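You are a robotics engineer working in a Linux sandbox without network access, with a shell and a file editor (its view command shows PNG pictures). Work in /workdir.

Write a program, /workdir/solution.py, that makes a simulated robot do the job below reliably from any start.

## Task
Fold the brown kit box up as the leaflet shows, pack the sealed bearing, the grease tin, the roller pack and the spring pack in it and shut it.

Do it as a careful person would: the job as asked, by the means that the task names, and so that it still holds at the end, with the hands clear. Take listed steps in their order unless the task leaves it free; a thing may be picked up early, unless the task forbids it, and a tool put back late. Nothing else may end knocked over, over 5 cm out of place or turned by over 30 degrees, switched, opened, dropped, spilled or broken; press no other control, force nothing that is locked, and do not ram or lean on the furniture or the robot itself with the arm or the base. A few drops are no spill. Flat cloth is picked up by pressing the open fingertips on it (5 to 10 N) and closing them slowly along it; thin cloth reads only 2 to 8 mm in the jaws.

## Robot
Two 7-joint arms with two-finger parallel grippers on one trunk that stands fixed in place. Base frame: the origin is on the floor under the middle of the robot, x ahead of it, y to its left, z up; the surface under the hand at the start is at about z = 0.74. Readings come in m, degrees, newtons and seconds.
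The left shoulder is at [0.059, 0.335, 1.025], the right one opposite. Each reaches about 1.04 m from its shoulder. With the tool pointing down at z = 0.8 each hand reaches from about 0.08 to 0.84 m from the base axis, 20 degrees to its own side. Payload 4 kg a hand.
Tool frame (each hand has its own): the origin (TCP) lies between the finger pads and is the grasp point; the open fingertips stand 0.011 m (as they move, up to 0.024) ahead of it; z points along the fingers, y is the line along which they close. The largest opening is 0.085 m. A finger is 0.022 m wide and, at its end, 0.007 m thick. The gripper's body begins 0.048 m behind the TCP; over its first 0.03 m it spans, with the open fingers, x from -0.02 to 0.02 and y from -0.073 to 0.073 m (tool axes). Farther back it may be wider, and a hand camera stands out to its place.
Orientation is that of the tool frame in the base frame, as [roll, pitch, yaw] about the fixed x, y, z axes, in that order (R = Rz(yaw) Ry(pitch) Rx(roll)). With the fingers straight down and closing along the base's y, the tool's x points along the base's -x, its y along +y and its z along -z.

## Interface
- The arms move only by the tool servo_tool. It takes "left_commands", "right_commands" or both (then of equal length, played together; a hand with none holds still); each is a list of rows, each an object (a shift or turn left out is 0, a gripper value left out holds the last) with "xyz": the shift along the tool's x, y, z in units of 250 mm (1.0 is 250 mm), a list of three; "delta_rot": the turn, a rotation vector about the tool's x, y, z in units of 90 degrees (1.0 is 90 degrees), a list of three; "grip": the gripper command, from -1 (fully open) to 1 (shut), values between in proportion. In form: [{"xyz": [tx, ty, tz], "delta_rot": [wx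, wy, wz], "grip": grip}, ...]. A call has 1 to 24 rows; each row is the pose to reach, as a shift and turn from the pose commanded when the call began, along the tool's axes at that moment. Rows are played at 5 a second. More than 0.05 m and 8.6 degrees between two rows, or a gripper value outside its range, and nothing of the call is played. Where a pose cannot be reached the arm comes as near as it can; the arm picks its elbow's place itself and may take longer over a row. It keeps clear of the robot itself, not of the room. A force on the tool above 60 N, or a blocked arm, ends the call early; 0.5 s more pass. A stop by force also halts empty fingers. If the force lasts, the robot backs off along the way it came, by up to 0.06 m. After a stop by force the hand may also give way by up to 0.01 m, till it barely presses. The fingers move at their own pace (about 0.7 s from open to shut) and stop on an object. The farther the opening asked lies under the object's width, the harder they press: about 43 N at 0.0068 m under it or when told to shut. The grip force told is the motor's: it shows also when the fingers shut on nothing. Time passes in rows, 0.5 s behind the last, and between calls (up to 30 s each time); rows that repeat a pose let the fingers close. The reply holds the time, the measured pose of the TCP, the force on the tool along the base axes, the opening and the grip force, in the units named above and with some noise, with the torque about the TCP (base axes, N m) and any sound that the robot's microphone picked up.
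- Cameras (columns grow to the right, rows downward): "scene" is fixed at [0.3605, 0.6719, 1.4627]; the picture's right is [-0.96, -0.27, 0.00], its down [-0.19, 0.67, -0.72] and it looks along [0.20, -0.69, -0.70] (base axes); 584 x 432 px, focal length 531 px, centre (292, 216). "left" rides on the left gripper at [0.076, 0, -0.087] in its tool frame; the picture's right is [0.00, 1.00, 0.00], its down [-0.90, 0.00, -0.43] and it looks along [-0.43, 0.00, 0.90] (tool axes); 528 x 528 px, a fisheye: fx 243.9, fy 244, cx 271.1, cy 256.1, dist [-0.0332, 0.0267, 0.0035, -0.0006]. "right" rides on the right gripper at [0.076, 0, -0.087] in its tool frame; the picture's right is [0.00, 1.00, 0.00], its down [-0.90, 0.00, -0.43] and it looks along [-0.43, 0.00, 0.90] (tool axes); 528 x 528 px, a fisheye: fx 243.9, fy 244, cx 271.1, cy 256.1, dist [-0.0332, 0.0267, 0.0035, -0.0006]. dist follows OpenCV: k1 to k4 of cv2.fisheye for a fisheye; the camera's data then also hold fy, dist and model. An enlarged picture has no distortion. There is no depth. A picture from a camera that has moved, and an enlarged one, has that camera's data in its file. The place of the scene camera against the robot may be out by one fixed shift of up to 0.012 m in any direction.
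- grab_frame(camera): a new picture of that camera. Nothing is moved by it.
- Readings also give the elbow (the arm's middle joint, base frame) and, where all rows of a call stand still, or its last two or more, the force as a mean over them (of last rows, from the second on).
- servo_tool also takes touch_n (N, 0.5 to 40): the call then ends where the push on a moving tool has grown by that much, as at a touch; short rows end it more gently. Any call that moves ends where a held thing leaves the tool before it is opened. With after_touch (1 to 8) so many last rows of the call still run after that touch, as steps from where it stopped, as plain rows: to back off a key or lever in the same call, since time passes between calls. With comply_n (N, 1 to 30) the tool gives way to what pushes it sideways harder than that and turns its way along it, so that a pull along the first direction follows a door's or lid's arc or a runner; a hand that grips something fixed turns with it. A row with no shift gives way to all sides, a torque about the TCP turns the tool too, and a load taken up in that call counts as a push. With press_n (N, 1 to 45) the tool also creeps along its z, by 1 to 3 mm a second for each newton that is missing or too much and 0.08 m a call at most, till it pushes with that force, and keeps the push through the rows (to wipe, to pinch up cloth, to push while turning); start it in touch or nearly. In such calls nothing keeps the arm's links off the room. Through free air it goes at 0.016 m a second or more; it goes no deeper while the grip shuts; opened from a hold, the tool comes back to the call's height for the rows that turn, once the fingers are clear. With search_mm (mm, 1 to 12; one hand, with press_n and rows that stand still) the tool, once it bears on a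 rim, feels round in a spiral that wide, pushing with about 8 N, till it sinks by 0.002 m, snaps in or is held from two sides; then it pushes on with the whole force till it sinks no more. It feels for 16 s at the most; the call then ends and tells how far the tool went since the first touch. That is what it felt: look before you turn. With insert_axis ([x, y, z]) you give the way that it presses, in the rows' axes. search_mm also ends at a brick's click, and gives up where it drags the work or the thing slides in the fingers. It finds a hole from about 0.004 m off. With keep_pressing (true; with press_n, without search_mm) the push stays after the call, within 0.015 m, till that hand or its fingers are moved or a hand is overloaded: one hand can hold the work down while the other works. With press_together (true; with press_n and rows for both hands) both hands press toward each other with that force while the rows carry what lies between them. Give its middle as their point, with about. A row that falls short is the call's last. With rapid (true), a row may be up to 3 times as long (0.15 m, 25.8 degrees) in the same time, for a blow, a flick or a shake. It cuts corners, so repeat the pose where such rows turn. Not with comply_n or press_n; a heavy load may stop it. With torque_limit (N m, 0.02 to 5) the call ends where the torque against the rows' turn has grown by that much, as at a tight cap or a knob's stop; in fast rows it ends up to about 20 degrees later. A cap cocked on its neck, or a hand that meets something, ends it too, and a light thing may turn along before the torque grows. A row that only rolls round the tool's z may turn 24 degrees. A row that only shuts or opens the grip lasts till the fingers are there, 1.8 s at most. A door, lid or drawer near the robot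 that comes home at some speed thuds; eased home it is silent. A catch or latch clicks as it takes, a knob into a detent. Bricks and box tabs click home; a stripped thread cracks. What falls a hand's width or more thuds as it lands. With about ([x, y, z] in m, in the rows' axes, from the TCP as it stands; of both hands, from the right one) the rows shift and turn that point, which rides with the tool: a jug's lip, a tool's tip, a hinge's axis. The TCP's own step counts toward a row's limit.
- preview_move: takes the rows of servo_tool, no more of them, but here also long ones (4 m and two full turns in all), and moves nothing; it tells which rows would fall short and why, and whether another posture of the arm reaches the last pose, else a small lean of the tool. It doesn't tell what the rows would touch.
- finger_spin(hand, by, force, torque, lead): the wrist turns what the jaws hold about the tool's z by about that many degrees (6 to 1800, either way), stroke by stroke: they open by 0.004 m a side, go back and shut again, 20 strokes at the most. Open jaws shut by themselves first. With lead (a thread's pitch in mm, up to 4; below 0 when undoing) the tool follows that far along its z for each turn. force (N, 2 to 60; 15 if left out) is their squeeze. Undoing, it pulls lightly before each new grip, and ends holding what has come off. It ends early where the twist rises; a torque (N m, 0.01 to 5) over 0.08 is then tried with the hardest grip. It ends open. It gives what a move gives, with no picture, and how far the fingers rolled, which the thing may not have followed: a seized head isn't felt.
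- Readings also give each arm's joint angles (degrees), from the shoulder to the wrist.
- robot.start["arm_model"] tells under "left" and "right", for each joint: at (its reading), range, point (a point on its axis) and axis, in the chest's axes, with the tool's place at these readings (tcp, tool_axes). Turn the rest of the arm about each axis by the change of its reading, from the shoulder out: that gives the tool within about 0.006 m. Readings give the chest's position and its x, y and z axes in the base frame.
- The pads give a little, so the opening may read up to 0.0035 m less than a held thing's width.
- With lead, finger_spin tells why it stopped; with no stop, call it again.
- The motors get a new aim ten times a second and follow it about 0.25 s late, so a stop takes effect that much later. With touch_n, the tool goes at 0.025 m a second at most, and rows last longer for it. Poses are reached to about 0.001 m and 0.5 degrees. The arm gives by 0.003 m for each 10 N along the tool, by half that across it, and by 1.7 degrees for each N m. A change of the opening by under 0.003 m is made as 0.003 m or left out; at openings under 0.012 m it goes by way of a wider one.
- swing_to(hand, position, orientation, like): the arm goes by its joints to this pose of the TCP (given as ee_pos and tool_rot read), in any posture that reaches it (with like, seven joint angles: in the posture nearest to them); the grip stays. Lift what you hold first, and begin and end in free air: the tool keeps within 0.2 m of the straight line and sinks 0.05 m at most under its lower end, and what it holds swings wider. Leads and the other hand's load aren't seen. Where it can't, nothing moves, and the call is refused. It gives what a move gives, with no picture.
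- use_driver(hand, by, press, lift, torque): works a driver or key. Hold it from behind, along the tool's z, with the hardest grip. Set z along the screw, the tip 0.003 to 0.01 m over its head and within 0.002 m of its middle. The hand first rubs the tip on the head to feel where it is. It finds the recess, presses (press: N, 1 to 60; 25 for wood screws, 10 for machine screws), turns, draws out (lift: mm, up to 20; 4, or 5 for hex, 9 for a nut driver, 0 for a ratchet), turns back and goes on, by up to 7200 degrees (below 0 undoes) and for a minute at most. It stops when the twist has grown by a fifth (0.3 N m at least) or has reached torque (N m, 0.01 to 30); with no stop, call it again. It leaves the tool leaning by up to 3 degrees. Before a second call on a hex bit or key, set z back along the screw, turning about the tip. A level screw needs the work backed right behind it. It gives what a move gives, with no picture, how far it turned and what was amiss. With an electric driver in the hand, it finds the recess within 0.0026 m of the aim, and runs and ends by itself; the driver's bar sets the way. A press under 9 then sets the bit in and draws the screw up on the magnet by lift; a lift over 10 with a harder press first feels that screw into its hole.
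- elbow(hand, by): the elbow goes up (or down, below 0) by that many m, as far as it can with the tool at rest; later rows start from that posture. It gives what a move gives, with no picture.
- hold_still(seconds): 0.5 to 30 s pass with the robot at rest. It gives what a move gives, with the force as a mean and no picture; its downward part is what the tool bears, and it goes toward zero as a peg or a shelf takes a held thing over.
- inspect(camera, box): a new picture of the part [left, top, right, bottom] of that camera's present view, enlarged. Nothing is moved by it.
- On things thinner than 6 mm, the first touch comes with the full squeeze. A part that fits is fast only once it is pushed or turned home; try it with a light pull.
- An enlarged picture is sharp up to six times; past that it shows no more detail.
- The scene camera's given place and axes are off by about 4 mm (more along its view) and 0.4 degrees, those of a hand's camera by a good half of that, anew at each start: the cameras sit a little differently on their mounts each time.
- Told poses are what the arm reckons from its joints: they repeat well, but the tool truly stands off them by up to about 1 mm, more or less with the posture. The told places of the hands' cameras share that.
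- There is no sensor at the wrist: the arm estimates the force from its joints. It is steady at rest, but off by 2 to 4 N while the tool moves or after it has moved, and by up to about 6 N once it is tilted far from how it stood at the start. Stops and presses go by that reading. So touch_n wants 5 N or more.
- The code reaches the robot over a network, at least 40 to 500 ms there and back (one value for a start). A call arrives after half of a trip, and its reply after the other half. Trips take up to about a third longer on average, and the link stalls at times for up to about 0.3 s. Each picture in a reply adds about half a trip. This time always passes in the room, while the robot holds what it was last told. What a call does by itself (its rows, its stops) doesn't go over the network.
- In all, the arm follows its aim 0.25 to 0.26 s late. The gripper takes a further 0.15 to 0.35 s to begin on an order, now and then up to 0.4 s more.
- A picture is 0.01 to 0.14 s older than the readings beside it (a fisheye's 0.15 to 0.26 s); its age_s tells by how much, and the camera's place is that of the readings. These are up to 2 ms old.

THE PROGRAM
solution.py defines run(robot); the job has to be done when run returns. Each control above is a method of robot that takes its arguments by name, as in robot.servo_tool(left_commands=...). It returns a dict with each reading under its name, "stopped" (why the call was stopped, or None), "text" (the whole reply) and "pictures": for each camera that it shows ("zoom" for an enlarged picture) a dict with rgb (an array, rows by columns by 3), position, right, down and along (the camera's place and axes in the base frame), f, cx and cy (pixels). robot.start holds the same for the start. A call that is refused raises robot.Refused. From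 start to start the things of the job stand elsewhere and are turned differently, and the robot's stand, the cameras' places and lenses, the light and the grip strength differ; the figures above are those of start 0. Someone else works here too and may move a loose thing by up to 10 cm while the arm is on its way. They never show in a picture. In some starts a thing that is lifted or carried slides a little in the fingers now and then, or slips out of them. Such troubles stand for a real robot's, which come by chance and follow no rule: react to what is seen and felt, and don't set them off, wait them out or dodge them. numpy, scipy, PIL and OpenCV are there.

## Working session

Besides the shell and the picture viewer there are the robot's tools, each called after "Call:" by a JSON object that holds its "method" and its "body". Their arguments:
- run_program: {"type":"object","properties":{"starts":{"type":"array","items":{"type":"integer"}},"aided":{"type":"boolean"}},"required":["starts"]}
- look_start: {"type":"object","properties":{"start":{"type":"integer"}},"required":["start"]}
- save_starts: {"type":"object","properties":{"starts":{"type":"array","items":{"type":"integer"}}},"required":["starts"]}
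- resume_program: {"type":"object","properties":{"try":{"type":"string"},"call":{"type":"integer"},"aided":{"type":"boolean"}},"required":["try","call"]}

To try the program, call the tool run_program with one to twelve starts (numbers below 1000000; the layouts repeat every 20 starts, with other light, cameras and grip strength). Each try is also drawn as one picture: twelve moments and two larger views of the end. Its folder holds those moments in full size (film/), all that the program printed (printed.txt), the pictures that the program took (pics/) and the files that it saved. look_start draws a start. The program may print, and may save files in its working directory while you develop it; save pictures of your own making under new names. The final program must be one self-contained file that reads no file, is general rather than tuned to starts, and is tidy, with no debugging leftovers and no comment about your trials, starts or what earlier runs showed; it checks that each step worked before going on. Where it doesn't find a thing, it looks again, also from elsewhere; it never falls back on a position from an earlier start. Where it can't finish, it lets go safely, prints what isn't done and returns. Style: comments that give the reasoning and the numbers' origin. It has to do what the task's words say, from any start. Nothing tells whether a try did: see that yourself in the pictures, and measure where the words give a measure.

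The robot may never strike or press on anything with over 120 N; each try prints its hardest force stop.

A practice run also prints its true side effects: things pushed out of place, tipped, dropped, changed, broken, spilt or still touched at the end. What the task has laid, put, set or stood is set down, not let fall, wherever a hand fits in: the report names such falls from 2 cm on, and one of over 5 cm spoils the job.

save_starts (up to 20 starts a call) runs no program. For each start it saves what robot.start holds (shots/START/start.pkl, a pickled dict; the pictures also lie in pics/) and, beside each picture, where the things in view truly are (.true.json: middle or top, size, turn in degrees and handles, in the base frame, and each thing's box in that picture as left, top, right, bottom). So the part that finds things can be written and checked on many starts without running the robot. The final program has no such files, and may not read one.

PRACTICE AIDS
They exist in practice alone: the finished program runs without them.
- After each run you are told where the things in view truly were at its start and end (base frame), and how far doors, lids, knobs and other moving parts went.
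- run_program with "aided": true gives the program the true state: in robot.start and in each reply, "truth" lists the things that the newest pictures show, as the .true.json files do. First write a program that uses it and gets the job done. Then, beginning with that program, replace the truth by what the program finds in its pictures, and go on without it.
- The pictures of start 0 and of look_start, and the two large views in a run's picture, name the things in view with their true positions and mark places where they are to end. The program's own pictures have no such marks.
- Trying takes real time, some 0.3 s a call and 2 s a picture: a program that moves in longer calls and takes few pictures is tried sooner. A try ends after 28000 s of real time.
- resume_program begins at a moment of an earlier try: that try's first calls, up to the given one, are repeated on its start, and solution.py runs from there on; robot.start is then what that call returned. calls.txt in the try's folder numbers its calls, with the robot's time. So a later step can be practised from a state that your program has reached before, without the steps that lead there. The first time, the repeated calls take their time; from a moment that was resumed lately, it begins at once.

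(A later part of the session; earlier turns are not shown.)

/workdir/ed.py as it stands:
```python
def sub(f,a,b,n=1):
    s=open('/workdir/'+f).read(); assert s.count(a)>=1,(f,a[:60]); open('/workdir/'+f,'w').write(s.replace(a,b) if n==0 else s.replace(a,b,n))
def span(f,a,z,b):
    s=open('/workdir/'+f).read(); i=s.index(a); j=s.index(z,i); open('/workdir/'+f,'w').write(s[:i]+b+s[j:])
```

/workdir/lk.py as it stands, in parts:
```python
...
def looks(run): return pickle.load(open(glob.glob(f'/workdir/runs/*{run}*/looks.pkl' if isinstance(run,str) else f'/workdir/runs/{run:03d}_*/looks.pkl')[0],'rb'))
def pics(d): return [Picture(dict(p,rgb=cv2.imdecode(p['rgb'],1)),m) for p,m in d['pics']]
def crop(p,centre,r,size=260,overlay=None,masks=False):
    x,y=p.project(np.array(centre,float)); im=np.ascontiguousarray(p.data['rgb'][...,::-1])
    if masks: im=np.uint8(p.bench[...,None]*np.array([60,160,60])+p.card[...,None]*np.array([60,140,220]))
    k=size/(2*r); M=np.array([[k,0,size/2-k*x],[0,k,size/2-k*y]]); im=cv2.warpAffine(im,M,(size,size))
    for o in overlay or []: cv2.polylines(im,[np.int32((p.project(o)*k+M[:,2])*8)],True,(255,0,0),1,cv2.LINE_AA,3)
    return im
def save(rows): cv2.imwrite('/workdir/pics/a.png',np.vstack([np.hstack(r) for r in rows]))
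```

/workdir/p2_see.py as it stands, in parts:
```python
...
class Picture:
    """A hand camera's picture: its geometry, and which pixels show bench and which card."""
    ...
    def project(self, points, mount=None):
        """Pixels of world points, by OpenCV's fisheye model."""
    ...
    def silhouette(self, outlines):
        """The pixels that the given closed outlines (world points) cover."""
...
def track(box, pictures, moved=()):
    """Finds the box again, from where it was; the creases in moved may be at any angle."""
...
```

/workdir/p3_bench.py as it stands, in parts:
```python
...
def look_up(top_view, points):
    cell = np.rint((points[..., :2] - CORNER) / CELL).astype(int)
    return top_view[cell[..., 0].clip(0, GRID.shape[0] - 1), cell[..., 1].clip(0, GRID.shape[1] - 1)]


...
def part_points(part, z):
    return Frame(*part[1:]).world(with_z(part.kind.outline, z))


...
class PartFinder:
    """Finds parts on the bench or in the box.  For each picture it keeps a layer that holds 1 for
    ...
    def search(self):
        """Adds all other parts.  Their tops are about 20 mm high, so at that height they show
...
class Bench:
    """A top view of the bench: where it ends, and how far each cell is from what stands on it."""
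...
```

```bash
cd /workdir; cat p6_steps.py
```

```text
def jaws_between(inner, outer):
    """Jaws that close along v, with the ends of their pads at these two places (v, z)."""
    dv, dz = np.subtract(outer, inner)
    return tip((0, *outer), down(0, 0, np.degrees(np.arctan2(-dz, dv))), min(np.hypot(dv, dz), OPEN), -1)


# Packs along the back and round parts along the front, 10 mm clear of where the wings and
# the flap come down and with room for a finger between the two rows.
SLOTS = [(PACK, 34, -38), (PACK, -34, -38), (ROUND, 33, 22), (ROUND, -33, 22)]


class Job(Worker):
    """The leaflet's steps.  A crease is elastic up to 9 degrees and keeps 0.56 of what it is bent
    beyond that, so most panels have to be bent well past where they are to stay."""

    def __init__(self, robot):
        super().__init__(robot)
        self.felt = set()               # what the fingers have found to be in place

    def run(self):
        self.find_box()
        self.stages = [TRAY_NEEDS, LID_NEEDS]
        for s in (-1, 1):
            side = SIDE[s] + " side"
            self.arrange()
            self.insist(f"the {side} is not up", lambda: self.fold_side(s), lambda: self.box[side] > 62, [side], 6)
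        for e in (1, -1):
            for s in (-1, 1):
                ear = f"{SIDE[s]} {END[e]} ear"
                self.insist(f"the {ear} is not in", lambda: self.fold_ear(s, e), lambda: self.box[ear] > 70, [ear])
        front = ["front wall", "inner wall"]
        self.insist("the front wall is not up", self.raise_front, lambda: self.box["front wall"] > 35, front, 6)
        self.insist("the inner wall is not rolled in", self.roll_front,
                    lambda: "inner wall" in self.felt and self.box["front wall"] > 75, front)
        self.insist("the tabs are not in their slots", self.seat_tabs, lambda: "tabs" in self.felt)
        self.stages = [LID_NEEDS]
        self.arrange()
        lid = ["back wall", "lid"]
        self.insist("the back wall is not raised", self.raise_lid, lambda: self.box["back wall"] > 15, lid)
        self.stages = []
        for s in (1, -1):
            wing = SIDE[s] + " wing"
            self.insist(f"the {wing} is not folded", lambda: self.fold_wing(s), lambda: self.box[wing] > 35, lid + [wing])
        self.insist("the flap is not folded", self.fold_flap, lambda: self.box["flap"] > 35, lid + ["flap"])
        self.felt.discard("tabs")       # holding the box by its front wall has lifted them a little
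        self.insist("the tabs are not in their slots", self.seat_tabs, lambda: "tabs" in self.felt)
        self.pack()
        self.look()
        self.insist("the lid is not bent", self.bend_lid, lambda: self.box["lid"] > 10, lid)
        self.insist("the wings are not in", self.tuck_wings, lambda: self.lid_gap() < 40, lid + ["far wing", "near wing"])
        self.insist("the flap is not in", self.tuck_flap, lambda: "flap" in self.felt and self.lid_gap() < 13, lid + ["flap"])
        # The walls hide the last 4 degrees of the lid from the cameras; those are felt.
        self.insist("the lid is not shut", self.press_lid, lambda: "lid" in self.felt and self.lid_gap() < 6, lid)
        self.rise(200)

    def lid_gap(self):
        """By how many degrees the lid stands open."""
        return 180 - self.box["back wall"] - self.box["lid"]

    # ---- the tray

    def fold_side(self, s):
        """Lifts a side's edge with a rubber pad, or, once it stands high enough, bends it over."""
        name, holder, axes = SIDE[s] + " side", down(0, -s * 10, -35), down(90, s * 3)
        start, w = self.box[name], OPEN if self.box[name] < 25 else SHUT

        def finger(out, z):
            return tip((s * (81.5 + out), 0, z), axes, w, s)

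        self.move(left=[shifted(finger(55, 120), 120 * Y)], right=[tip((-s * 40, -70, 110), holder)])
        self.move(left=[finger(55, 70)], right=[tip((-s * 40, 0, 100), holder)])
        # The holding finger stands in line with the other's push, or the blank would turn.
        self.press("right", (-s * 40, 0), holder, (-s * 4, 0, 24))
        if w == OPEN:
            # The edge lies 48 mm from the crease; aiming 8 mm short of that gives the pad its grip.
            arc = [finger(r * cos(a), r * sin(a) - 1 - 2 * (a == 0)) for a, r in (
                (0, 39.5), (10, 40), (20, 40), (30, 40.5), (45, 41.5), (58, 42.5), (70, 43.5)) if a >= start - 8]
            height = max(-2, 48 * sin(start) - 7)
            self.lower("left", finger(53, max(height, 6)))
            self.move(left=[finger(53, height), arc[0]], step=5, settle=1)
            self.move(left=arc[1:], step=5)
            self.move(left=[finger(53, 43), finger(53, 70)], step=20)
            self.box[name] = 30.0
        else:
            def behind(a, r=37):        # the finger is 14 mm thick
                return finger(r * cos(a) + 7 + 1.5 * sin(a), 1.5 + r * sin(a) - 1.5 * cos(a))

            self.lower("left", finger(55.5, 15))
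            # At about 147 degrees the ears would jam on the blank.
            self.move(left=[behind(35, 40), behind(55, 39), behind(70, 38), *map(behind, (90, 110, 128, 141))],
                      step=7, settle=1)
            self.move(left=[*map(behind, (128, 110, 90)), finger(24, 42), finger(24, 90)], step=15)
            self.box[name] = 70.0
        self.move(left=[shifted(finger(24, 120), 120 * Y)], right=[tip((-s * 40, -70, 110), holder)])

    def pinch_ear(self, hand, s, e):
        """Hooks an ear round with one finger and pinches it flat against its side."""
        name = f"{SIDE[s]} {END[e]} ear"

        def finger(inward, beyond, w=44, z=26):     # from the corner of the floor
            return tip((s * (81.5 - inward), e * (83 + beyond), z), down(90 * e), w, -s * e)

        hook = [(27, 30)] if self.box[name] > 60 else [(-42, 14), (-25, 30), (-6, 40), (14, 36), (27, 20)]
        self.move(**{hand: [finger(*hook[0], z=100), finger(*hook[0], z=65)]})
        self.lower(hand, finger(*hook[0]))
        self.move(**{hand: [finger(*spot) for spot in hook[1:] + [(29, 0), (22, -18)]]}, step=10)
        self.move(**{hand: [finger(17, -21, 30), finger(12, -22, 19), finger(7.5, -22, 9)]}, step=4, settle=2)
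        self.move(**{hand: [finger(22, -16, 40), finger(29, 2), finger(27, 22), finger(27, 22, z=100)]}, step=15)
        self.box[name] = 90.0

    def fold_ear(self, s, e):
        hand, other = HANDS[::e]
        holder = down(0, 0, -e * 20)
        self.move(**{hand: [tip((s * 80, e * 140, 130), down(90 * e), 44)], other: [tip((0, -e * 90, 130), holder)]})
        self.press(other, (0, -e * 50), holder, (0, 0, 20))
        self.pinch_ear(hand, s, e)
        self.move(**{hand: [tip((0, e * 150, 130), down(90 * e), 44)], other: [tip((0, -e * 60, 110), holder)]})

    def raise_front(self):
        """Lifts the front panels' free edge a little; once a finger fits under it, swings them up."""
        R, t = placements(self.box)["inner wall"]
        edge = self.frame.local(R @ (0, 188, 0) + t)
        holder = down(0, 0, -25)

        def pad(v, z, lean=3, w=OPEN):
            return tip((0, v, z), down(0, 0, lean), w, -1)

        self.move(left=[pad(200, 120)], right=[tip((0, -30, 110), holder)])
        self.press("right", (0, -30), holder, (0, 3, 24))
        if edge[2] < 6:
            self.move(left=[pad(196, 35)])
            self.lower("left", pad(196, 6))
            self.move(left=[pad(196, -1), pad(180, -1.5)], step=5, settle=2)
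            # Where the edge stopped the pad tells the preload that keeps it there.
            felt = 180 + (self.frame.R.T @ self.arms.lag("left"))[1] - 188.5
            self.move(left=[pad(v + felt, z) for v, z in ((180, 8), (178, 16), (174, 24), (168, 34))], step=5)
            self.move(left=[pad(v + felt, z) for v, z in ((174, 26), (180, 18), (184, 14), (192, 14), (200, 14))], step=4)
            self.box["front wall"] = 6.0
        else:
            self.move(left=[pad(202, 35, 30, 34)], settle=2)
            self.lower("left", pad(200, 12, 30, 34))
            self.move(left=[pad(198, 3.5, 30, 34), pad(181, 3.5, 30, 34)], step=8)
            self.move(left=[pad(86.5 + 89 * cos(a), 1.5 + 89 * sin(a), lean, 34) for a, lean in (
                (10, 30), (20, 28), (35, 25), (50, 20), (70, 15), (88, 10))], step=8)
            # Against the ears the wall stops, and the next crease begins to bend.
            self.move(left=[pad(v, z, 5, 34) for v, z in ((72, 87), (60, 78), (54, 70))], step=6)
            self.move(left=[pad(v, z, 5, 34) for v, z in ((62, 80), (80, 88), (110, 86), (140, 78), (160, 74))], step=12)
            self.box.update({"front wall": 50.0, "wall top": 16.0, "inner wall": 6.0})
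        self.move(left=[shifted(self.pose("left"), 60 * Z)], right=[tip((0, -35, 110), holder)])

    def roll_front(self):
        """Rolls the inner wall over the front ears and pinches it upright."""
        def hold(z, w):
            return tip((0, -84, z), down(-90), w)

        def finger(v, z):
            return tip((0, v, z), down(0, 0, 10))

        def pinch():
            """Brings the tabs, which drag on the floor, over their slots.  The inner pad rises
            as it pushes; if it dragged the wall down, they would wedge."""
            for v, z, outer in ((62, 7.6, 95), (68, 9, 92.5), (72, 10.3, 90.5), (75, 11.2, 89), (79, 11.8, 87.5), (82, 12, 86)):
                self.move(left=[jaws_between((v, z), (outer, 12))], step=8, settle=2)
            return 6 < self.arms.measured("left").w < 11.5      # two walls with the ears' gap between

        self.felt.discard("inner wall")
        # The sides still lean out, which lifts the ears' tips into the roll.  Pressing the back
        # ears down stands both sides upright and holds the box as well.
        self.move(left=[finger(165, 135)], right=[hold(110, OPEN)])
        self.lower("right", hold(62, OPEN))
        self.move(right=[hold(44, OPEN), hold(38, 78), hold(33, 72)], step=6, settle=2)
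        self.lower("left", finger(165, 62))
        self.move(left=[finger(*spot) for spot in (
            (130, 76), (100, 84), (75, 84), (58, 72), (50, 56), (48, 44), (50, 34), (55, 26))], step=6)
        self.move(left=[finger(*spot) for spot in (
            (48, 46), (52, 60), (66, 74), (90, 82), (120, 82), (135, 82), (135, 125))], step=12)
        self.box.update({"front wall": 51.0, "wall top": 42.0, "inner wall": 27.0})
        # The outer finger backs the wall while the inner one follows the panel round.
        self.move(left=[jaws_between((105, 125), (155, 75)), jaws_between((70, 90), (122, 32))])
        self.move(left=[jaws_between((55, 90), (103, 35)), jaws_between((44, 84), (87, 36))], step=8, settle=1)
        for inner, outer in (((50, 73), 34), ((54, 66), 33), ((52, 56), 32), ((52, 45), 30), ((55, 36), 27),
                             ((61, 28), 24), ((68, 23), 21), ((75, 20), 19), ((79, 19), 18)):
            self.move(left=[jaws_between(inner, (87, outer))], step=8, settle=2)
            if self.arms.measured("left").w > max(self.arms.aim["left"].w + 6, 28):
                break                   # the panel has jammed, but it is bent enough for the next try
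        else:
            self.move(left=[jaws_between((62, 18), (98, 18))], settle=3)
            if any(pinch() for _ in range(3)):
                self.felt.add("inner wall")
                self.box.update({"front wall": 90.0, "wall top": 80.0, "inner wall": 100.0,
                                 "far side": 90.0, "near side": 90.0})
            self.move(left=[jaws_between((68, 12), (98, 12))], step=8, settle=2)
        z = max(12, fingertips(self.pose("left"))[2] - 10)
        self.move(left=[jaws_between((50, z), (108, z))], step=8, settle=2)
        self.move(left=[shifted(self.pose("left"), 90 * Z)], right=[hold(37, OPEN), hold(70, OPEN)], step=15)

    def seat_tabs(self):
        """Presses on the wall's top until the tabs click into the floor."""
        self.arms.heard = ""
        self.move(left=[tip((0, 81, 100), down()), tip((0, 81, 66), down())], settle=3)
        tare = self.arms.force("left")[2]
        for z in range(54, 33, -4):
            self.move(left=[tip((0, 81, z), down())], step=4, settle=2)
            if self.arms.force("left")[2] - tare > 24:
                break
        top = z + self.arms.lag("left")[2]
        if "click" in self.arms.heard or 46 < top < 53:
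            self.felt.add("tabs")
        self.move(left=[tip((0, 81, 66), down())], step=8)
        self.box.update({"wall top": 90.0, "inner wall": 90.0})

    # ---- the lid

    def hold_wall(self, right):
        """The left hand grips the front wall, the wrist leaning out of the other's way."""
        def grip(z, w=40):
            return tip((15, 83, z), down(0, 15), w)

        self.move(left=[grip(120)], right=[right])
        self.move(left=[grip(65)])
        self.lower("left", grip(22))
        self.move(left=[grip(22, 8)], settle=1)
        if not 6 < self.jaws("left", SHUT) < 13:
            raise Missed

    def raise_lid(self):
        """Tips the tray so that a finger gets under the lid, and swings the back wall up by it."""
        self.hold_wall(tip((-40, -160, 130), down(-90), 44))
        for s in (-1, 1):               # holding them down has unbent the back ears, which would stop the wall
            self.pinch_ear("right", s, -1)
        self.move(right=[tip((0, -250, 130), down(-45), SHUT)])
        level, pivot, tilt = self.pose("left"), np.array([0, 88, 0]), turn(X, -9)

        def under(back, lean):
            return tip(on_lid(back, 0, 175, -9), down(0, 0, lean))

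        self.move(left=[Pose(pivot + tilt @ (level.p - pivot), tilt @ level.R, SHUT)],
                  right=[tip((0, -365, 110), down(0, 0, -45))])
        self.move(right=[tip((0, -360, 14), down(0, 0, -45)), tip((0, -310, 14), down(0, 0, -45))], step=25)
        self.move(left=[level], right=[under(12, -45)], step_turn=3, settle=1)
        self.move(right=[under(*stop) for stop in ((25, -45), (45, -40), (65, -30), (80, -25), (96, -20))], step=15, settle=1)
        self.move(right=[under(back, -30) for back in (80, 60, 45, 30, 20)] + [tip((0, -365, 85), down(0, 0, -30))], step=20)
        self.box.update({"back wall": 28.0, "lid": 0.0})
        self.let_go()

    def fold_wing(self, s):
        """Takes a wing between the jaws and turns it to 95 degrees: bent further, it would
        no longer press on the side wall, and only that keeps the lid shut."""
        name, rest = SIDE[s] + " wing", (self.box["back wall"], self.box["lid"])
        start = self.box[name]
        self.hold_wall(shifted(wing_grip(s, *rest, start, 70, 87), 60 * Z))
        self.move(right=[wing_grip(s, *rest, start, 70, 87)])
        self.lower("right", wing_grip(s, *rest, start, 70))
        self.move(right=[wing_grip(s, 60, 0, start, 30)], step=20)
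        self.move(right=[wing_grip(s, 60, 0, start, SHUT)], settle=3)
        if self.arms.measured("right").w > 1.5:
            self.move(right=[wing_grip(s, 60, 0, fold, SHUT) for fold in (45, 70, 95)], step_turn=5, settle=1)
            self.move(right=[wing_grip(s, 60, 0, 50, SHUT)], step_turn=5)
            self.box[name] = start = 50.0
        self.jaws("right", 40)
        self.move(right=[wing_grip(s, *rest, start, 50), wing_grip(s, *rest, start, 50, 87)])
        self.let_go()

    def fold_flap(self):
        """Takes the flap between the jaws and turns it to 105 degrees, lowering the lid meanwhile."""
        def grip(back, lid, fold, w=SHUT, out=15, slope=None):
            slope = back + lid + fold if slope is None else slope
            return tip(on_lid(back, lid, 163, u=-25) + out * np.array([0, -cos(slope), sin(slope)]),
                       down(0, 0, slope - 90), w)

        rest, start = (self.box["back wall"], self.box["lid"]), self.box["flap"]
        self.hold_wall(shifted(grip(*rest, start, OPEN, 90, 45 + start), 40 * Z))
        self.move(right=[grip(*rest, start, OPEN, 90, 45 + start)])
        self.lower("right", grip(*rest, start, OPEN, 15, 45 + start))
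        self.move(right=[grip(55, 0, start, 30)], step=20)
        self.move(right=[grip(55, 0, start)], settle=3)
        end = 55, 0, start
        if self.arms.measured("right").w > 1.5:
            self.move(right=[grip(back, 0, fold) for back, fold in ((50, 25), (42, 50), (36, 75), (30, 105))],
                      step_turn=5, settle=1)
            self.move(right=[grip(30, 0, 75), grip(30, 0, 52)], step_turn=5)
            end, self.box["flap"] = (30, 0, 52), 52.0
        self.jaws("right", 40)
        self.move(right=[grip(*end, 40, 90)])
        self.let_go()

    # ---- packing and shutting

    def pack(self):
        """Fills the slots; each round begins with a look at where all four parts now are."""
        for _ in range(12):
            self.survey()
            loose, empty = list(self.bench.parts), []
            for kind, u, v in SLOTS:
                slot = Frame(*self.frame.world((u, v, 0))[:2], self.frame.yaw)
                there = [part for part in loose if part.kind is kind and apart(part, slot) < 9]
                loose = [part for part in loose if not any(part is other for other in there)]
                if not there:
                    empty.append((kind, slot))
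            if not empty:
                return
            choices = [(part, slot) for kind, slot in empty for part in loose if part.kind is kind]
            if not choices:
                raise Trouble(f"a {empty[0][0].name} was not found")

            def rank(part, slot):
                # A part that has slipped into the box may lie in another's slot.
                blocked = any(apart(other, slot) < 50 for other in loose if other is not part)
                return blocked, apart(part, self.frame) > 90, part.kind is ROUND, apart(part, slot)

            self.attempt(self.carry, *min(choices, key=lambda choice: rank(*choice)), CARD)
        raise Trouble("not all parts are packed")

    def bend_lid(self):
        """Pushes the lid from behind until the back wall stands and the lid's own crease bends."""
        axes, rest = down(0, 0, -45), (self.box["back wall"], self.box["lid"])

        def behind(back, lid, off=-9):
            return tip(on_lid(back, lid, 135, off), axes)

        self.move(right=[tip((0, -380, self.free_height()), axes)])
        self.move(right=[tip((0, -370, 80), axes), behind(*rest, -30)])
        self.move(right=[behind(*stop) for stop in ((45, 7), (65, 7), (88, 7), (90, 20), (90, 35), (90, 50))], step=15)
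        self.move(right=[behind(*stop) for stop in ((80, 42), (60, 33), (40, 25), (25, 20))], step=20)
        self.move(right=[shifted(self.pose("right"), -70 * Y)])
        self.box.update({"back wall": 44.0, "lid": 20.0})

    def tuck_wings(self):
        """A finger on each side presses the wings in and leads the lid down by them."""
        def both(*stops):
            return {"left": [wing_pusher(-1, *stop) for stop in stops], "right": [wing_pusher(1, *stop) for stop in stops]}

        rest = self.box["back wall"], self.box["lid"]
        start = both((130, *rest, 17))
        above = self.free_height() - on_lid(*rest, 105)[2]
        over = {hand: self.reachable(hand, shifted(path[0], above * Z)) for hand, path in start.items()}
        self.move(left=[shifted(over["left"], 200 * Y)], right=[shifted(over["right"], -60 * Y)])
        self.move(**{hand: [over[hand], *start[hand]] for hand in HANDS}, settle=2)
        tare = self.arms.force("right") - self.arms.force("left")
        # The wings go to about 100 degrees; under 87 they would land on the side walls.
        self.move(**both(*((u, *rest, off) for u, off in ((116, 17), (100, 21), (92, 25), (86, 28), (82, 29)))),
                  step=6, settle=3)
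        if (self.frame.R.T @ (self.arms.force("right") - self.arms.force("left") - tare))[0] < 4:    # 5 N each, if met
            self.move(**start, step=8)
            return
        self.move(**both(*((82, *stop, 29) for stop in ((62, 22), (84, 24), (90, 32), (90, 42), (90, 52), (90, 62), (90, 70)))),
                  step=8, settle=1)
        self.move(**both((100, 90, 70, 29)), step=8)
        self.box.update({"back wall": 86.0, "lid": 70.0, "far wing": 87.0, "near wing": 87.0})
        self.rise(self.free_height())
        self.move(left=[shifted(self.pose("left"), 150 * Y)])

    def back_up(self, above, ceiling):
        """A finger of the right hand goes behind the back wall, so that the box cannot slide away.
        That levers the lid up by 5 degrees, so the left hand first comes down to the pose ceiling."""
        axes = down(0, 0, -30)
        self.move(left=[above], right=[tip((0, -125, self.free_height()), axes)])
        self.move(right=[tip((0, -120, 70), axes)])
        self.lower("right", tip((0, -110, 36), axes))
        self.move(left=[ceiling], step=15)
        self.move(right=[tip((0, -95, 36), axes)], step=8)

    def tuck_flap(self):
        """One fingertip holds the lid at a known angle while the other folds the flap in behind the
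        front wall; then the first presses on, and feels whether the flap has gone in."""
        def span(gap, fold, w=66):      # the outer pad ends on the flap, 25 mm from its crease
            a = gap - fold
            end = on_lid(88, 92 - gap, 163) + turn(X, a) @ (0, 25, CARD / 2)
            return tip(end, down(0, 0, np.degrees(np.arcsin((1.5 + 25 * sin(fold) - 1.5 * cos(fold)) / w)) - gap), w, -1)

        # At 22 degrees the flap's end swings past the wall's top; it meets that height at 14.
        gap = min(22, self.lid_gap())
        self.back_up(shifted(span(gap, 35), 70 * Z), span(gap, 35))
        self.move(left=[span(gap, fold) for fold in (53, 70, 85, 97, 107)], step=4, settle=1)
        self.move(left=[span(15, 107), span(11, 106)], step=5, settle=1)
        self.move(left=[jaws_between((5, 64), (84, 64))], step=3, settle=3)
        if self.arms.lag("left")[2] < 4:
            self.felt.add("flap")
        self.move(left=[jaws_between((5, 85), (88, 85))], right=[shifted(self.pose("right"), -20 * Y)], step=8)
        self.box.update({"back wall": 88.0, "lid": 83.0, "flap": 90.0})

    def press_lid(self):
        def finger(z):
            return tip((0, 60, z), down(0, 0, 15))

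        self.back_up(finger(125), finger(95))
        self.move(left=[finger(50)], step=3, touch=15, settle=3)
        if fingertips(self.arms.measured("left"))[2] < 55:  # shut, it lies 52 mm high, and the finger leans
            self.felt.add("lid")
        self.move(left=[finger(85)], right=[shifted(self.pose("right"), -20 * Y)], step=8)
        self.box.update({"back wall": 90.0, "lid": 90.0})


def run(robot):
    job = Job(robot)
    try:
        job.run()
        print("The box is folded, packed and shut.")
    except (Trouble, robot.Refused) as trouble:
        print("Not done:", trouble)
        try:
            job.let_go()
            job.rise(230)
        except (Trouble, robot.Refused) as further:
            print("The hands could not be taken clear:", further)
```

```bash
cd /workdir; cat t_parts.py lk.py dev.py; sed -n 1,110p p2_see.py
```

```text
from lk import *
import time,re
for r in sys.argv[1:]:
    D=looks(r); o=[]; prev=[]
    for k,d in enumerate(D):
        if 'survey' not in d['where'] or len(d['pics'])!=4: continue
        P=pics(d); b=track(d['box'],P); B=Bench(P,b,[]); F=Frame(b['x'],b['y'],b['yaw'])
        ex=[Part(kd,*F.world((u,v,0))[:2],F.yaw) for kd,u,v in [(PACK, 34, -38), (PACK, -34, -38), (ROUND, 33, 22), (ROUND, -33, 22)]] if 'pack' in d['where'] else []
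        B2=Bench(P,b,ex); n=len(PartFinder(P,b,B.outline).confirm(ex))
        o.append(f'#{k}:{len(B.parts)}/{len(B2.parts)}({n})')
    print(r,*o,[(p.kind.name[0],*F.local((p.x,p.y,0))[:2].round().astype(int).tolist()) for p in B2.parts])
"""helpers to replay saved looks: from lk import *"""
import pickle,glob,sys
exec(''.join(open('/workdir/'+f).read() for f in('p1_core.py','p2_see.py','p3_bench.py','p4_plan.py')))
def looks(run): return pickle.load(open(glob.glob(f'/workdir/runs/*{run}*/looks.pkl' if isinstance(run,str) else f'/workdir/runs/{run:03d}_*/looks.pkl')[0],'rb'))
def pics(d): return [Picture(dict(p,rgb=cv2.imdecode(p['rgb'],1)),m) for p,m in d['pics']]
def crop(p,centre,r,size=260,overlay=None,masks=False):
    x,y=p.project(np.array(centre,float)); im=np.ascontiguousarray(p.data['rgb'][...,::-1])
    if masks: im=np.uint8(p.bench[...,None]*np.array([60,160,60])+p.card[...,None]*np.array([60,140,220]))
    k=size/(2*r); M=np.array([[k,0,size/2-k*x],[0,k,size/2-k*y]]); im=cv2.warpAffine(im,M,(size,size))
    for o in overlay or []: cv2.polylines(im,[np.int32((p.project(o)*k+M[:,2])*8)],True,(255,0,0),1,cv2.LINE_AA,3)
    return im
def save(rows): cv2.imwrite('/workdir/pics/a.png',np.vstack([np.hstack(r) for r in rows]))


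# ================= development hooks =================
import sys as _sys, pickle as _pickle, traceback as _tb, time as _time
_LOG=open('log.txt','w')
def _log(*a): print(*a,file=_LOG,flush=True)
_SHORT={'left side':'far side','right side':'near side','left front ear':'far front ear','right front ear':'near front ear','left back ear':'far back ear','right back ear':'near back ear','lid flap':'flap','left lid wing':'far wing','right lid wing':'near wing'}
_AB={'far side':'Fs','near side':'Ns','far front ear':'Ff','near front ear':'Nf','far back ear':'Fb','near back ear':'Nb','front wall':'F','wall top':'T','inner wall':'I','back wall':'B','lid':'L','flap':'P','far wing':'Fw','near wing':'Nw'}
_AGE={}; _T={}; _LAST={}; _DATA=[]; _J=[]
def _where():
    return '/'.join(f'{f.name}' for f in _tb.extract_stack()[:-2] if f.name not in('run','<lambda>','insist','attempt','<module>','_mv','move','_run','<genexpr>','<listcomp>') and f.filename==_where.__code__.co_filename)
class _Robot:
    def __init__(s,r): s.r=r; s.start=r.start; s.Refused=r.Refused; s.n=0
    def __getattr__(s,k):
        def f(**kw):
            r=getattr(s.r,k)(**kw); s.n+=1
            t=r.get('truth')
            if k=='grab_frame' and t:
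                for x in (t if isinstance(t,list) else t['things']):
                    n=x['name'].replace('brown kit box ',''); n=_SHORT.get(n,n); o=_T.get(n)
                    if o and 'centre' in x and 'lead' not in n and 'plug' not in n and 'now' not in x and np.hypot(*(np.array(o['centre'][:2])-x['centre'][:2]))>.012: _log('   moved',n,o['centre'],'->',x['centre'],'tilt',x.get('tilt'))
                    _T[n]=x; _AGE[n]=s.n
            return r
        return f
def _true():
    b=_T.get('brown kit box')
    if not b: return None
    yaw=(b['yaw']%360)-180
    if 'back wall' in _T: a=-np.array(_T['back wall']['axis']); yaw=(yaw+np.degrees(np.arctan2(a[1],a[0])))/2
    return dict(x=b['centre'][0]*1000,y=b['centre'][1]*1000,yaw=yaw,**{k:_T[k]['now'] for k in CREASES if k in _T and _AGE[k]>_J[0].robot.n-8})
_track=track
def track(box,pictures,moved=()):
    t0=_time.process_time(); r=_track(box,pictures,moved); t=_true(); j=_J[0]
    _DATA.append(dict(box=dict(box),moved=list(moved),true=t,where=_where(),pics=[(dict(p.data,rgb=cv2.imencode('.png',p.data['rgb'])[1]),p.mount.copy()) for p in pictures]))
    o=f"#{len(_DATA)-1} c{j.robot.n} t{j.arms.reply['clock']:.0f} {_where()} "
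    if r is None: o+='LOST '; r0=box
    else: r0=r
    o+=f"({r0['x']:.0f},{r0['y']:.0f},{r0['yaw']:.0f}) "
    if t:
        o+=f"err({r0['x']-t['x']:.1f},{r0['y']-t['y']:.1f},{r0['yaw']-t['yaw']:.1f}) "
        for k in CREASES:
            if k not in t and k in moved: o+=f'{_AB[k]}={r0[k]:.0f} '
            if k in t and (k in moved or abs(t[k]-_LAST.get(k,(0,0))[0])>4 or abs(r0[k]-_LAST.get(k,(0,0))[1])>4): o+=f"{_AB[k]}={r0[k]:.0f}/{t[k]:.0f} "; _LAST[k]=(t[k],r0[k])
    else: o+=' '.join(f"{_AB[k]}={r0[k]:.0f}" for k in moved)
    _log(o); return r
_move=Arms.move
def _mv(self,frame,step=35.0,step_turn=7.0,**kw):
    paths={h:[frame.world(p) for p in kw[h]] for h in HANDS if h in kw}; rows=self.cut(paths,step,step_turn); g=999
    for k in range(len(next(iter(rows.values())))):
        (a,ra),(b,rb)=[hand_balls(rows[h][k] if h in rows else self.aim[h]) for h in HANDS]
        g=min(g,(np.linalg.norm(a[:,None]-b,axis=2)-ra[:,None]-rb).min())
    f=[x for x in _tb.extract_stack()[:-1] if x.name not in('move','jaws','lower','go','_mv2','travel')][-1]; w=f'{f.name}:{f.lineno}'
    if g<8: _log(f'   GAP {g:.0f} {w}')
    if g<-8: raise Trouble('gap')
    try: r=_move(self,frame,step,step_turn,**kw)
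    except Missed: _log('   MISSED',w,(self.reply['stopped'] or [l for l in self.reply['text'].split('\n') if 'reach' in l][0][50:])[:110]); raise
    R=self.reply
    extra=[l for l in R['text'].split('\n') if l and not l.startswith(('stops so','left_','right_','chest','clock','left joints','right joints','truth'))]
    F=_J[0].frame if _J[0].box else WORLD
    print(f"c{_J[0].robot.n} {w}",*[f"{h[0]} p{F.local(self.measured(h).p+self.measured(h).R[:,2]*tip_ahead(self.measured(h).w)).round().astype(int)} lag{(F.R.T@self.lag(h)).round(1)} F{(F.R.T@self.force(h)).round().astype(int)} w{self.measured(h).w:.1f} q{np.round(R[h+'_joint angles']).astype(int).tolist()}".replace(", ",",") for h in paths],R['stopped'] or '',*extra,file=_MOVES,flush=True)
    if R['stopped'] and not(kw.get('carrying') and kw.get('touch') and 'left the' not in R['stopped']): _log('   stop',w,R['stopped'][:70])
    for l in extra:
        if not l.startswith('stopped'): _log('   ',w,l[:110])
    return r
Arms.move=_mv
_MOVES=open('moves.txt','w')
_bp=best_place
def best_place(bench,now,stages):
    p=_bp(bench,now,stages); _log('   place',np.round(p),f'cost {place_cost(bench,now,p,stages):.0f}',[(q.kind.name[0],round(q.x),round(q.y)) for q in bench.parts]); return p
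_carry=Worker.carry
def _c(self,part,target,floor=0.0):
    r=_carry(self,part,target,floor); _log('   carry',part.kind.name[0],np.round(part[1:]),'->',np.round(target),r); return r
Worker.carry=_c
_st=Worker.straighten
def _s(self):
    if self.box: _log('   STRAIGHTEN',[np.round(self.arms.reply[h+'_joint angles'][:3]).tolist() for h in HANDS])
    _st(self)
Worker.straighten=_s
_ji=Job.__init__
def _i(self,robot): _ji(self,robot); _J.append(self)
Job.__init__=_i
_run=run
def run(robot):
    try: _run(_Robot(robot))
    except Exception: _log(_tb.format_exc()); print(_tb.format_exc()[-600:])
    _pickle.dump(_DATA,open('looks.pkl','wb'))


# ------------------------------------------------------------------ pictures

OWN_HAND = np.array([(171, 285), (371, 285), (528, 460), (528, 528), (0, 528), (0, 470)], np.int32)


class Unreadable(Exception):
    """A picture shows too little of the bench, or is too bright, to tell colours in it."""


class Picture:
    """A hand camera's picture: its geometry, and which pixels show bench and which card."""

    def __init__(self, data, mount):
        self.data = data
        self.mount = mount              # the camera's error on its mount: shift, turn
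        # The open gripper fills the picture's lower middle, and the lens's circle cuts its corners.
        self.open_view = cv2.circle(np.zeros(data["rgb"].shape[:2], np.uint8), (int(data["cx"]), int(data["cy"])), 272, 1, -1)
        self.open_view = cv2.fillPoly(self.open_view, [OWN_HAND], 0) > 0
        rgb = cv2.GaussianBlur(data["rgb"].astype(np.float32), (0, 0), 0.7) + 4
        # Ratios of the colours do not change with shade.  A warm or cool cast shifts red
        # and blue against each other, so their sum still picks out the green bench, and
        # the bench's own tint then serves as the white balance.
        red, blue = np.log(rgb[..., 0] / rgb[..., 1]), np.log(rgb[..., 2] / rgb[..., 1])
        green = (abs(red + blue + 0.23) < 0.09) & (rgb[..., 1] > 50) & self.open_view
        if green.sum() < 3000:
            raise Unreadable
        # Some card passes that test too, but it is warmer by 0.46.
        green &= abs(red - blue - np.percentile((red - blue)[green], 12)) < 0.2
        if np.median(rgb[..., 1][green]) > 238:
            raise Unreadable
        self.red, self.blue = red - np.median(red[green]), blue - np.median(blue[green])
        self.light = rgb[..., 1] / np.median(rgb[..., 1][green])
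        # Against the bench, grey lies at (0.15, 0.08) and the card at (0.28, -0.16) or beyond.
        self.bench = (self.red < 0.075) & (abs(self.blue) < 0.13) & (self.red > -0.12) & (self.light > 0.3)
        self.card = ((self.red > 0.16) & (self.red < 0.6) & (self.light > 0.25)
                     & (self.blue < 0.12 - 0.75 * self.red) & (self.blue > -0.2 - self.red))
        # In a bright picture the card's red is cut off, but it still lacks blue.
        self.card |= (rgb[..., 0] > 252) & (self.red > 0.02) & (abs(self.blue + 0.2) < 0.1)
        self.bench &= ~self.card
        self.warmth = self.red - 0.5 * self.blue
        # Card in deep shade or glare loses its colour, so such pixels tell nothing.
        self.not_card = self.bench | (self.open_view & (self.warmth < 0.2) & (self.light > 0.4) & (rgb.max(2) < 245))
        self.evidence = self.card.astype(np.float32) - self.not_card

    def place(self, mount=None):
        """The camera's position and its axes (rows: right, down, along)."""
        mount = self.mount if mount is None else mount
        axes = np.array([self.data[k] for k in ("right", "down", "along")])
        return (np.array(self.data["position"]) * 1000 - BENCH + mount[:3] @ axes,
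                Rotation.from_rotvec(mount[3:], degrees=True).as_matrix() @ axes)

    def project(self, points, mount=None):
        """Pixels of world points, by OpenCV's fisheye model."""
        position, axes = self.place(mount)
        c, d = (points - position) @ axes.T, self.data
        r = np.hypot(c[..., 0], c[..., 1]) + 1e-9
        t = np.minimum(np.arctan2(r, c[..., 2]), 1.6)
        k = t * (1 + sum(a * t ** (2 * i + 2) for i, a in enumerate(d["dist"]))) / r
        return np.stack([d["cx"] + d["f"] * k * c[..., 0], d["cy"] + d["fy"] * k * c[..., 1]], -1)

    @staticmethod
    def at(layer, pixels):
        """A layer's values at an array of pixels (rows, columns, 2); 0 outside the picture."""
        return cv2.remap(layer.astype(np.float32, copy=False), pixels.astype(np.float32), None, cv2.INTER_LINEAR)

    def silhouette(self, outlines):
        """The pixels that the given closed outlines (world points) cover."""
        mask = np.zeros(self.card.shape, np.uint8)
        pixels = np.rint(self.project(np.concatenate(outlines)) * 8).astype(np.int32)
        for polygon in np.split(pixels, np.cumsum([len(o) for o in outlines])[:-1]):
            cv2.fillPoly(mask, [polygon], 1, shift=3)
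        return mask


# ------------------------------------------------------------------ the box

CARD = 3.0                              # thickness
SIDE = {1: "far", -1: "near"}
END = {1: "front", -1: "back"}
Panel = namedtuple("Panel", "parent hinge outward outline")


def blank_panels():
    """The kit box's cut, as measured on the flat blank in enlarged pictures: for each panel
    its parent, a point of its crease, the way it lies from there, and its corners."""
    def whole(half):
        return half + [(-u, v) for u, v in half[::-1]]

    panels = {
        "floor": (None, (0, 0), (0, 1), whole([(81.5, -86.5), (81.5, 86.5)])),
        "front wall": ("floor", (0, 86.5), (0, 1), whole([(81.5, 86.5), (81.5, 135.7)])),
        "wall top": ("front wall", (0, 135.7), (0, 1), whole([(78, 135.7), (78, 142.5)])),
        "inner wall": ("wall top", (0, 142.5), (0, 1), whole(
            [(77.5, 142.5), (75, 188), (62, 188), (60, 191), (30, 191), (28, 188)])),
        "back wall": ("floor", (0, -86.5), (0, -1), whole([(81.5, -135.5), (81.5, -86.5)])),
        "lid": ("back wall", (0, -135.5), (0, -1), whole([(77, -298.4), (77, -135.5)])),
        "flap": ("lid", (0, -298.4), (0, -1), whole([(60, -338.4), (71, -298.4)])),
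    }
    for s, name in SIDE.items():
        def sided(corners):
            return [(s * u, v) for u, v in corners]
        panels[name + " side"] = ("floor", (s * 81.5, 0), (s, 0), sided(
            [(81.5, -83.2), (129.3, -83.2), (129.3, 83.2), (81.5, 83.2)]))
        panels[name + " wing"] = ("lid", (s * 77, 0), (s, 0), sided(
            [(77, -290.5), (117, -275.3), (117, -188), (104, -163.5), (94, -151), (85, -144.5), (77, -143)]))
        for e, end in ((1, 142), (-1, 138.5)):
            panels[f"{name} {END[e]} ear"] = (name + " side", (0, e * 83.2), (0, e), sided(
                [(u, e * v) for u, v in ((83.5, 83.2), (127.7, 83.2), (127.3, 122), (117.5, end), (83.5, end))]))
```

```bash
cd /workdir; cat > t_ph.py <<'E'
from lk import *
rows=[]
for r in sys.argv[1:]:
    D=looks(r)
    for k,d in enumerate(D):
        if 'survey' not in d['where']: continue
        P=pics(d); b=track(d['box'],P); B=Bench(P,b,[])
        f=PartFinder(P,b,B.outline); fs=f.search()
        print(r,k,len(P),[(p.kind.name[0],round(p.x),round(p.y),int(look_up(B.clear_of_tall,np.array(p[1:3])))) for p in fs])
        ims=[]
        for p in P[:4]:
            im=np.ascontiguousarray(p.data['rgb'][...,::-1])
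            for q in fs: cv2.polylines(im,[np.int32(p.project(part_points(q,20))*8)],True,(255,0,255),1,cv2.LINE_AA,3)
            cv2.polylines(im,[np.int32(p.project(B.outline)*8)],True,(0,0,255),1,cv2.LINE_AA,3)
            ims.append(im[:440])
        rows.append(ims); break
save(rows)
E
python3 t_ph.py 072_start23 072_start72; grep -n "place\|carry" runs/072_start23/log.txt | cut -c1-170 | head -12; grep -n "place\|carry" runs/072_start72/log.txt | cut -c1-170| head -12
```

```text
072_start23 0 4 [('p', 422, 362, 131), ('p', 488, 362, 183), ('p', 554, 362, 237), ('r', 432, 254, 87), ('p', 495, -652, 337), ('p', 568, -652, 318), ('p', 638, -652, 262), ('p', 466, -343, 124), ('p', 612, -392, 211), ('r', 703, 241, 357), ('p', 842, -66, 187), ('p', 814, 144, 406), ('p', 868, 106, 360)]
072_start72 0 4 [('r', 473, 266, 340), ('p', 544, -652, 384), ('p', 616, -652, 326), ('p', 676, -644, 274), ('p', 676, -352, 134), ('p', 730, -274, 81), ('r', 758, 260, 55), ('p', 848, 204, 5)]
2:   place [538.  20.   0.] cost 174 [('p', 814, 144), ('p', 842, -66), ('r', 703, 241), ('r', 432, 254)]
7:   place [550.  44.   0.] cost 178 [('p', 814, 144), ('p', 846, -67), ('r', 702, 243), ('r', 433, 254)]
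25:   place [554.  44.  -1.] cost 2 [('p', 816, 142), ('p', 846, -70), ('r', 432, 255), ('r', 702, 243)]
33:   stop carry:1127 stopped in row 1 (left hand): the force on the tool changed by as much
34:   carry p [814. 144. 100.] -> [585.   3.  -1.] False
37:   stop carry:1127 stopped in row 1 (left hand): the force on the tool changed by as much
38:   carry p [844. 136. 114.] -> [586.   3.  -1.] False
40:   carry p [ 466. -344.   84.] -> [517.   4.  -1.] True
44:   stop carry:1127 stopped in row 1 (left hand): the force on the tool changed by as much
45:   carry p [860. 156. 105.] -> [585.   3.  -1.] False
47:   carry p [561. 363. 183.] -> [586.   3.  -1.] False
49:   stop carry:1127 stopped in row 1 (left hand): the force on the tool changed by as much
2:   place [538.  28.   0.] cost 149 [('p', 848, 204), ('p', 730, -274), ('r', 473, 266), ('r', 758, 260)]
7:   place [538.  28.   0.] cost 149 [('p', 846, 204), ('p', 729, -275), ('r', 472, 266), ('r', 759, 260)]
26:   place [537.  12.   0.] cost 64 [('p', 730, -274), ('p', 846, 204), ('r', 472, 266), ('r', 758, 261)]
34:   carry p [ 730. -275.   22.] -> [576. -23.   1.] True
37:   carry p [847. 202.  26.] -> [508. -23.   1.] False
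39:   carry p [847. 203.  26.] -> [508. -23.   1.] False
41:   carry p [847. 199.  26.] -> [508. -23.   1.] False
43:   carry p [843. 203.  26.] -> [508. -23.   1.] False
45:   carry p [847. 205.  26.] -> [508. -23.   1.] False
47:   carry p [847. 201.  26.] -> [508. -23.   1.] False
49:   carry p [843. 201.  26.] -> [508. -23.   1.] False
51:   carry p [846. 205.  26.] -> [508. -23.   1.] False
```

View /workdir/pics/a.png

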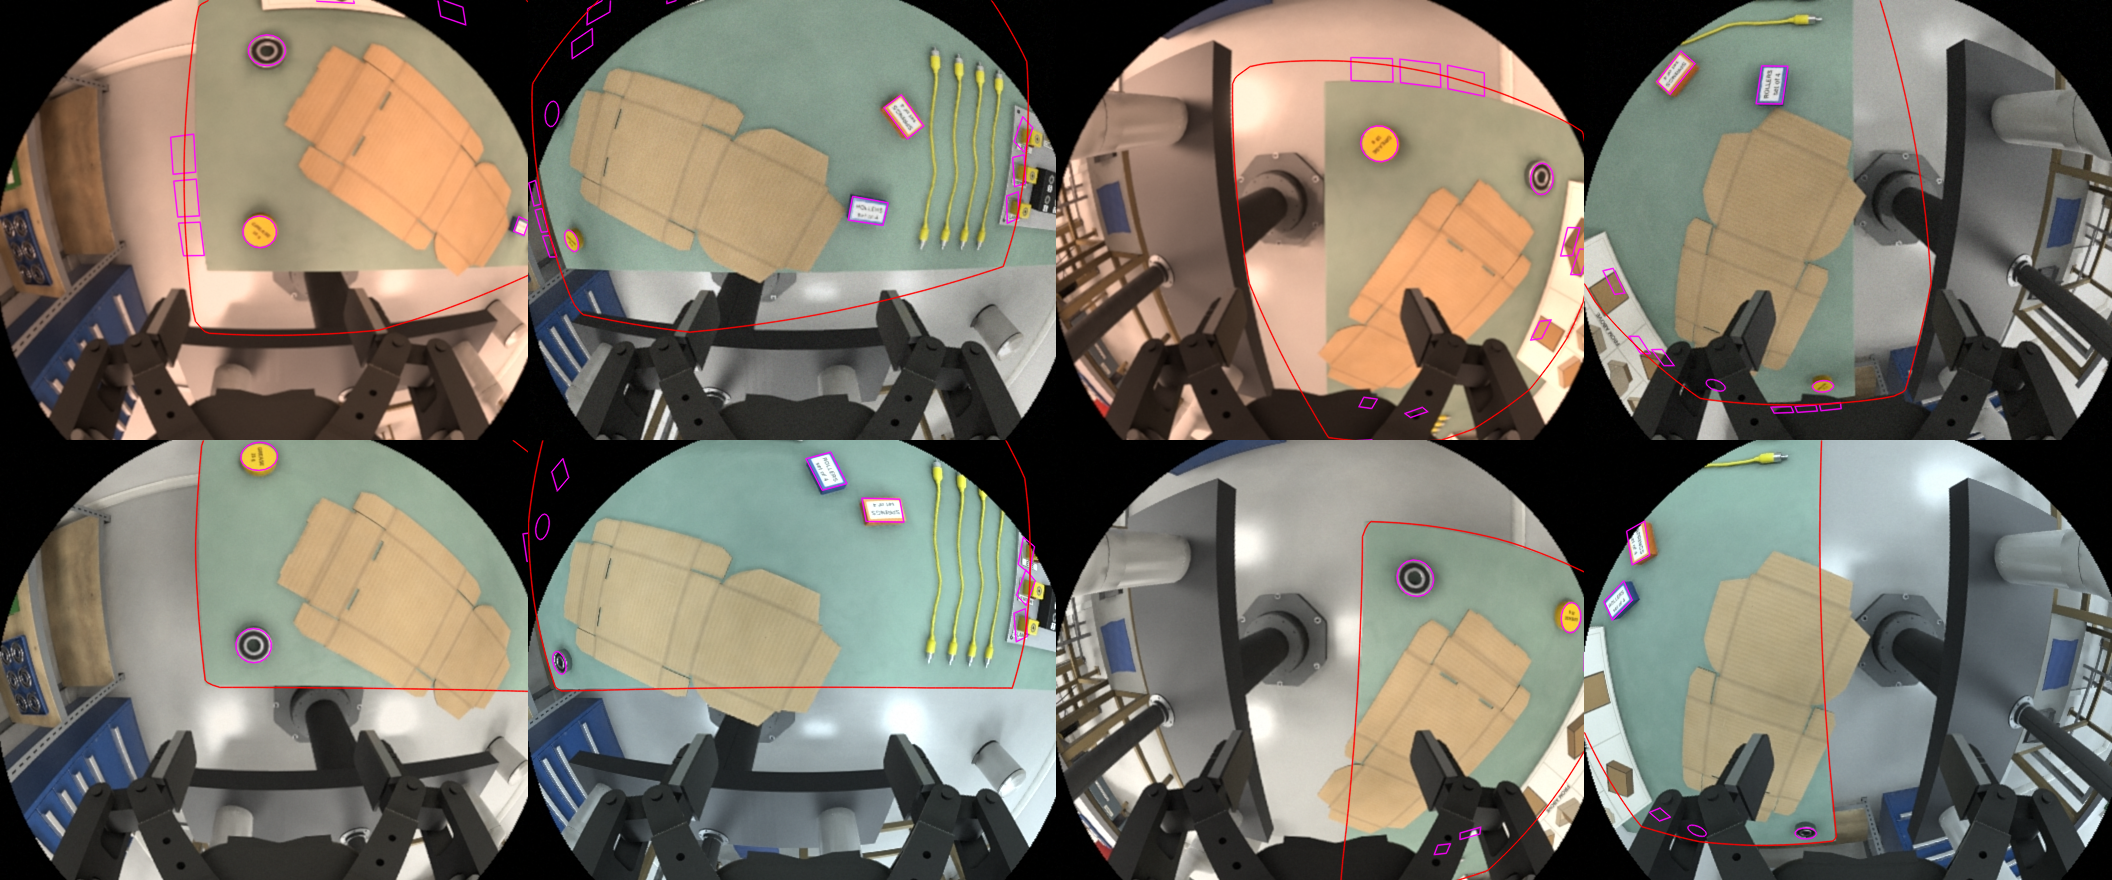

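```bash
cd /workdir; ls -d runs/*/ | awk -F/ '{print $2}' | while read r; do [ -f runs/$r/looks.pkl ] && echo -n "$r "; done; echo; python3 - <<'E'
import pickle,glob,json,numpy as np,cv2
from lk import *
# brightness of true bench pixels relative to the median, over start pictures
hi=[]
for n in range(0,100,3):
    s=pickle.load(open(f'shots/{n}/start.pkl','rb'))
    for h in ('left','right'):
        try: p=Picture(s['pictures'][h],np.zeros(6))
        except Unreadable: continue
        m=cv2.erode(p.bench.astype(np.uint8),np.ones((9,9)))>0
        m&=p.open_view
        hi.append((n,h[0],np.percentile(p.light[m],[95,99.5]).round(2).tolist(),int(np.median(p.data['rgb'][...,1][m]))))
hi.sort(key=lambda t:-t[2][0]); print(hi[:12]); print(sorted(h[3] for h in hi))
E
```

```text
048_start10 049_start10 050_start10 051_start8 052_start8 053_start8 054_start8 055_start8 056_start8 057_start8 058_start8 059_start8 060_start8 061_start17 061_start2 061_start7 061_start9 062_start17 062_start7 062_start9 063_start9 064_start9 065_start9 066_start13 066_start18 066_start2 066_start7 072_start23 072_start54 072_start72 072_start89 
[(42, 'l', [1.17, 1.22], 150), (81, 'l', [1.17, 1.19], 146), (21, 'l', [1.14, 1.18], 141), (42, 'r', [1.14, 1.2], 142), (57, 'l', [1.14, 1.17], 169), (69, 'r', [1.14, 1.21], 163), (96, 'l', [1.14, 1.2], 192), (54, 'r', [1.13, 1.15], 152), (60, 'l', [1.13, 1.15], 137), (3, 'l', [1.12, 1.15], 153), (3, 'r', [1.12, 1.15], 170), (39, 'r', [1.12, 1.14], 147)]
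[117, 123, 126, 130, 133, 137, 138, 141, 142, 142, 143, 144, 145, 146, 147, 149, 149, 150, 150, 150, 151, 152, 153, 153, 153, 156, 156, 157, 157, 160, 161, 161, 162, 163, 163, 163, 164, 165, 168, 168, 169, 169, 169, 170, 170, 172, 174, 175, 176, 178, 178, 179, 180, 180, 180, 180, 181, 182, 183, 187, 192, 195, 197, 200, 200, 202, 202]
```

```bash
cd /workdir; python3 - <<'E'
from ed import *
sub('p2_see.py',"""        self.bench &= ~self.card
""","""        # Where it is cut off, white paper takes the bench's tint; the bench is 1.22 times its median at most.
        self.bench &= ~self.card & (self.light < 1.3) & (rgb[..., 0] < 252)
""")
E
cat > t_ph2.py <<'E'
from lk import *
from multiprocessing import Pool
def one(a):
    r,k=a; d=looks(r)[k]; P=pics(d); b=track(d['box'],P)
    if not b: return []
    B=Bench(P,b,[]); f=PartFinder(P,b,B.outline); fs=f.search(); out=[]
    for q in fs:
        per=[]; tiles=[]
        for p in P:
            m=(p.silhouette([part_points(q,q.kind.height)])|p.silhouette([part_points(q,10)])|p.silhouette([part_points(q,0)]))>0
            m&=p.open_view
            if m.sum()<60: continue
            per.append((m.sum(),(p.blue[m]>.25).mean(),((p.red[m]>.45)&(p.blue[m]<-.2)).mean(),((p.blue[m]<-.6)&(p.red[m]<.6)).mean(),(p.light[m]<.55).mean(),(p.light[m]>1.15).mean()))
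            tiles.append((m.sum(),crop(p,(q.x,q.y,10),max(14,np.sqrt(m.sum())*.9),64)))
        out.append((r,k,q.kind.name[0],q.x,q.y,look_up(B.clear_of_tall,np.array(q[1:3])),np.array(per),max(tiles,key=lambda t:t[0])[1] if tiles else np.zeros((64,64,3),np.uint8)))
    return out
jobs=[]
for r in '050_start10 051_start8 061_start17 061_start2 061_start7 061_start9 066_start13 066_start18 066_start2 066_start7 072_start23 072_start54 072_start72 072_start89'.split():
    ks=[k for k,d in enumerate(looks(r)) if 'survey' in d['where']]
    jobs+=[(r,k) for k in dict.fromkeys([ks[0],ks[len(ks)//2],ks[-1]])] if ks else []
with Pool(8) as pool: R=sum(pool.map(one,jobs),[])
pickle.dump(R,open('ph.pkl','wb')); print(len(R))
E
nproc; time python3 t_ph2.py; python3 - <<'E'
import pickle,numpy as np,cv2
R=pickle.load(open('/workdir/ph.pkl','rb'))
R.sort(key=lambda t:t[2])
tiles=[]
for t in R:
    per=t[6]; w=per[:,0]/per[:,0].sum() if len(per) else None
    v=(w@per[:,1:]*100).round().astype(int) if len(per) else [0]*5
    im=np.zeros((92,88,3),np.uint8); im[:64,12:76]=t[7]
    cv2.putText(im,f"{t[2]} b{v[0]} o{v[1]}",(0,75),0,.4,(255,255,255)); cv2.putText(im,f"y{v[2]} d{v[3]} w{v[4]}",(0,88),0,.38,(255,255,255))
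    tiles.append(im)
n=20
while len(tiles)%n: tiles.append(tiles[0]*0)
cv2.imwrite('/workdir/pics/a.png',np.vstack([np.hstack(tiles[i:i+n]) for i in range(0,len(tiles),n)]))
E
```

```text
2
211
real	2m52.787s
user	5m19.965s
sys	0m4.233s
```

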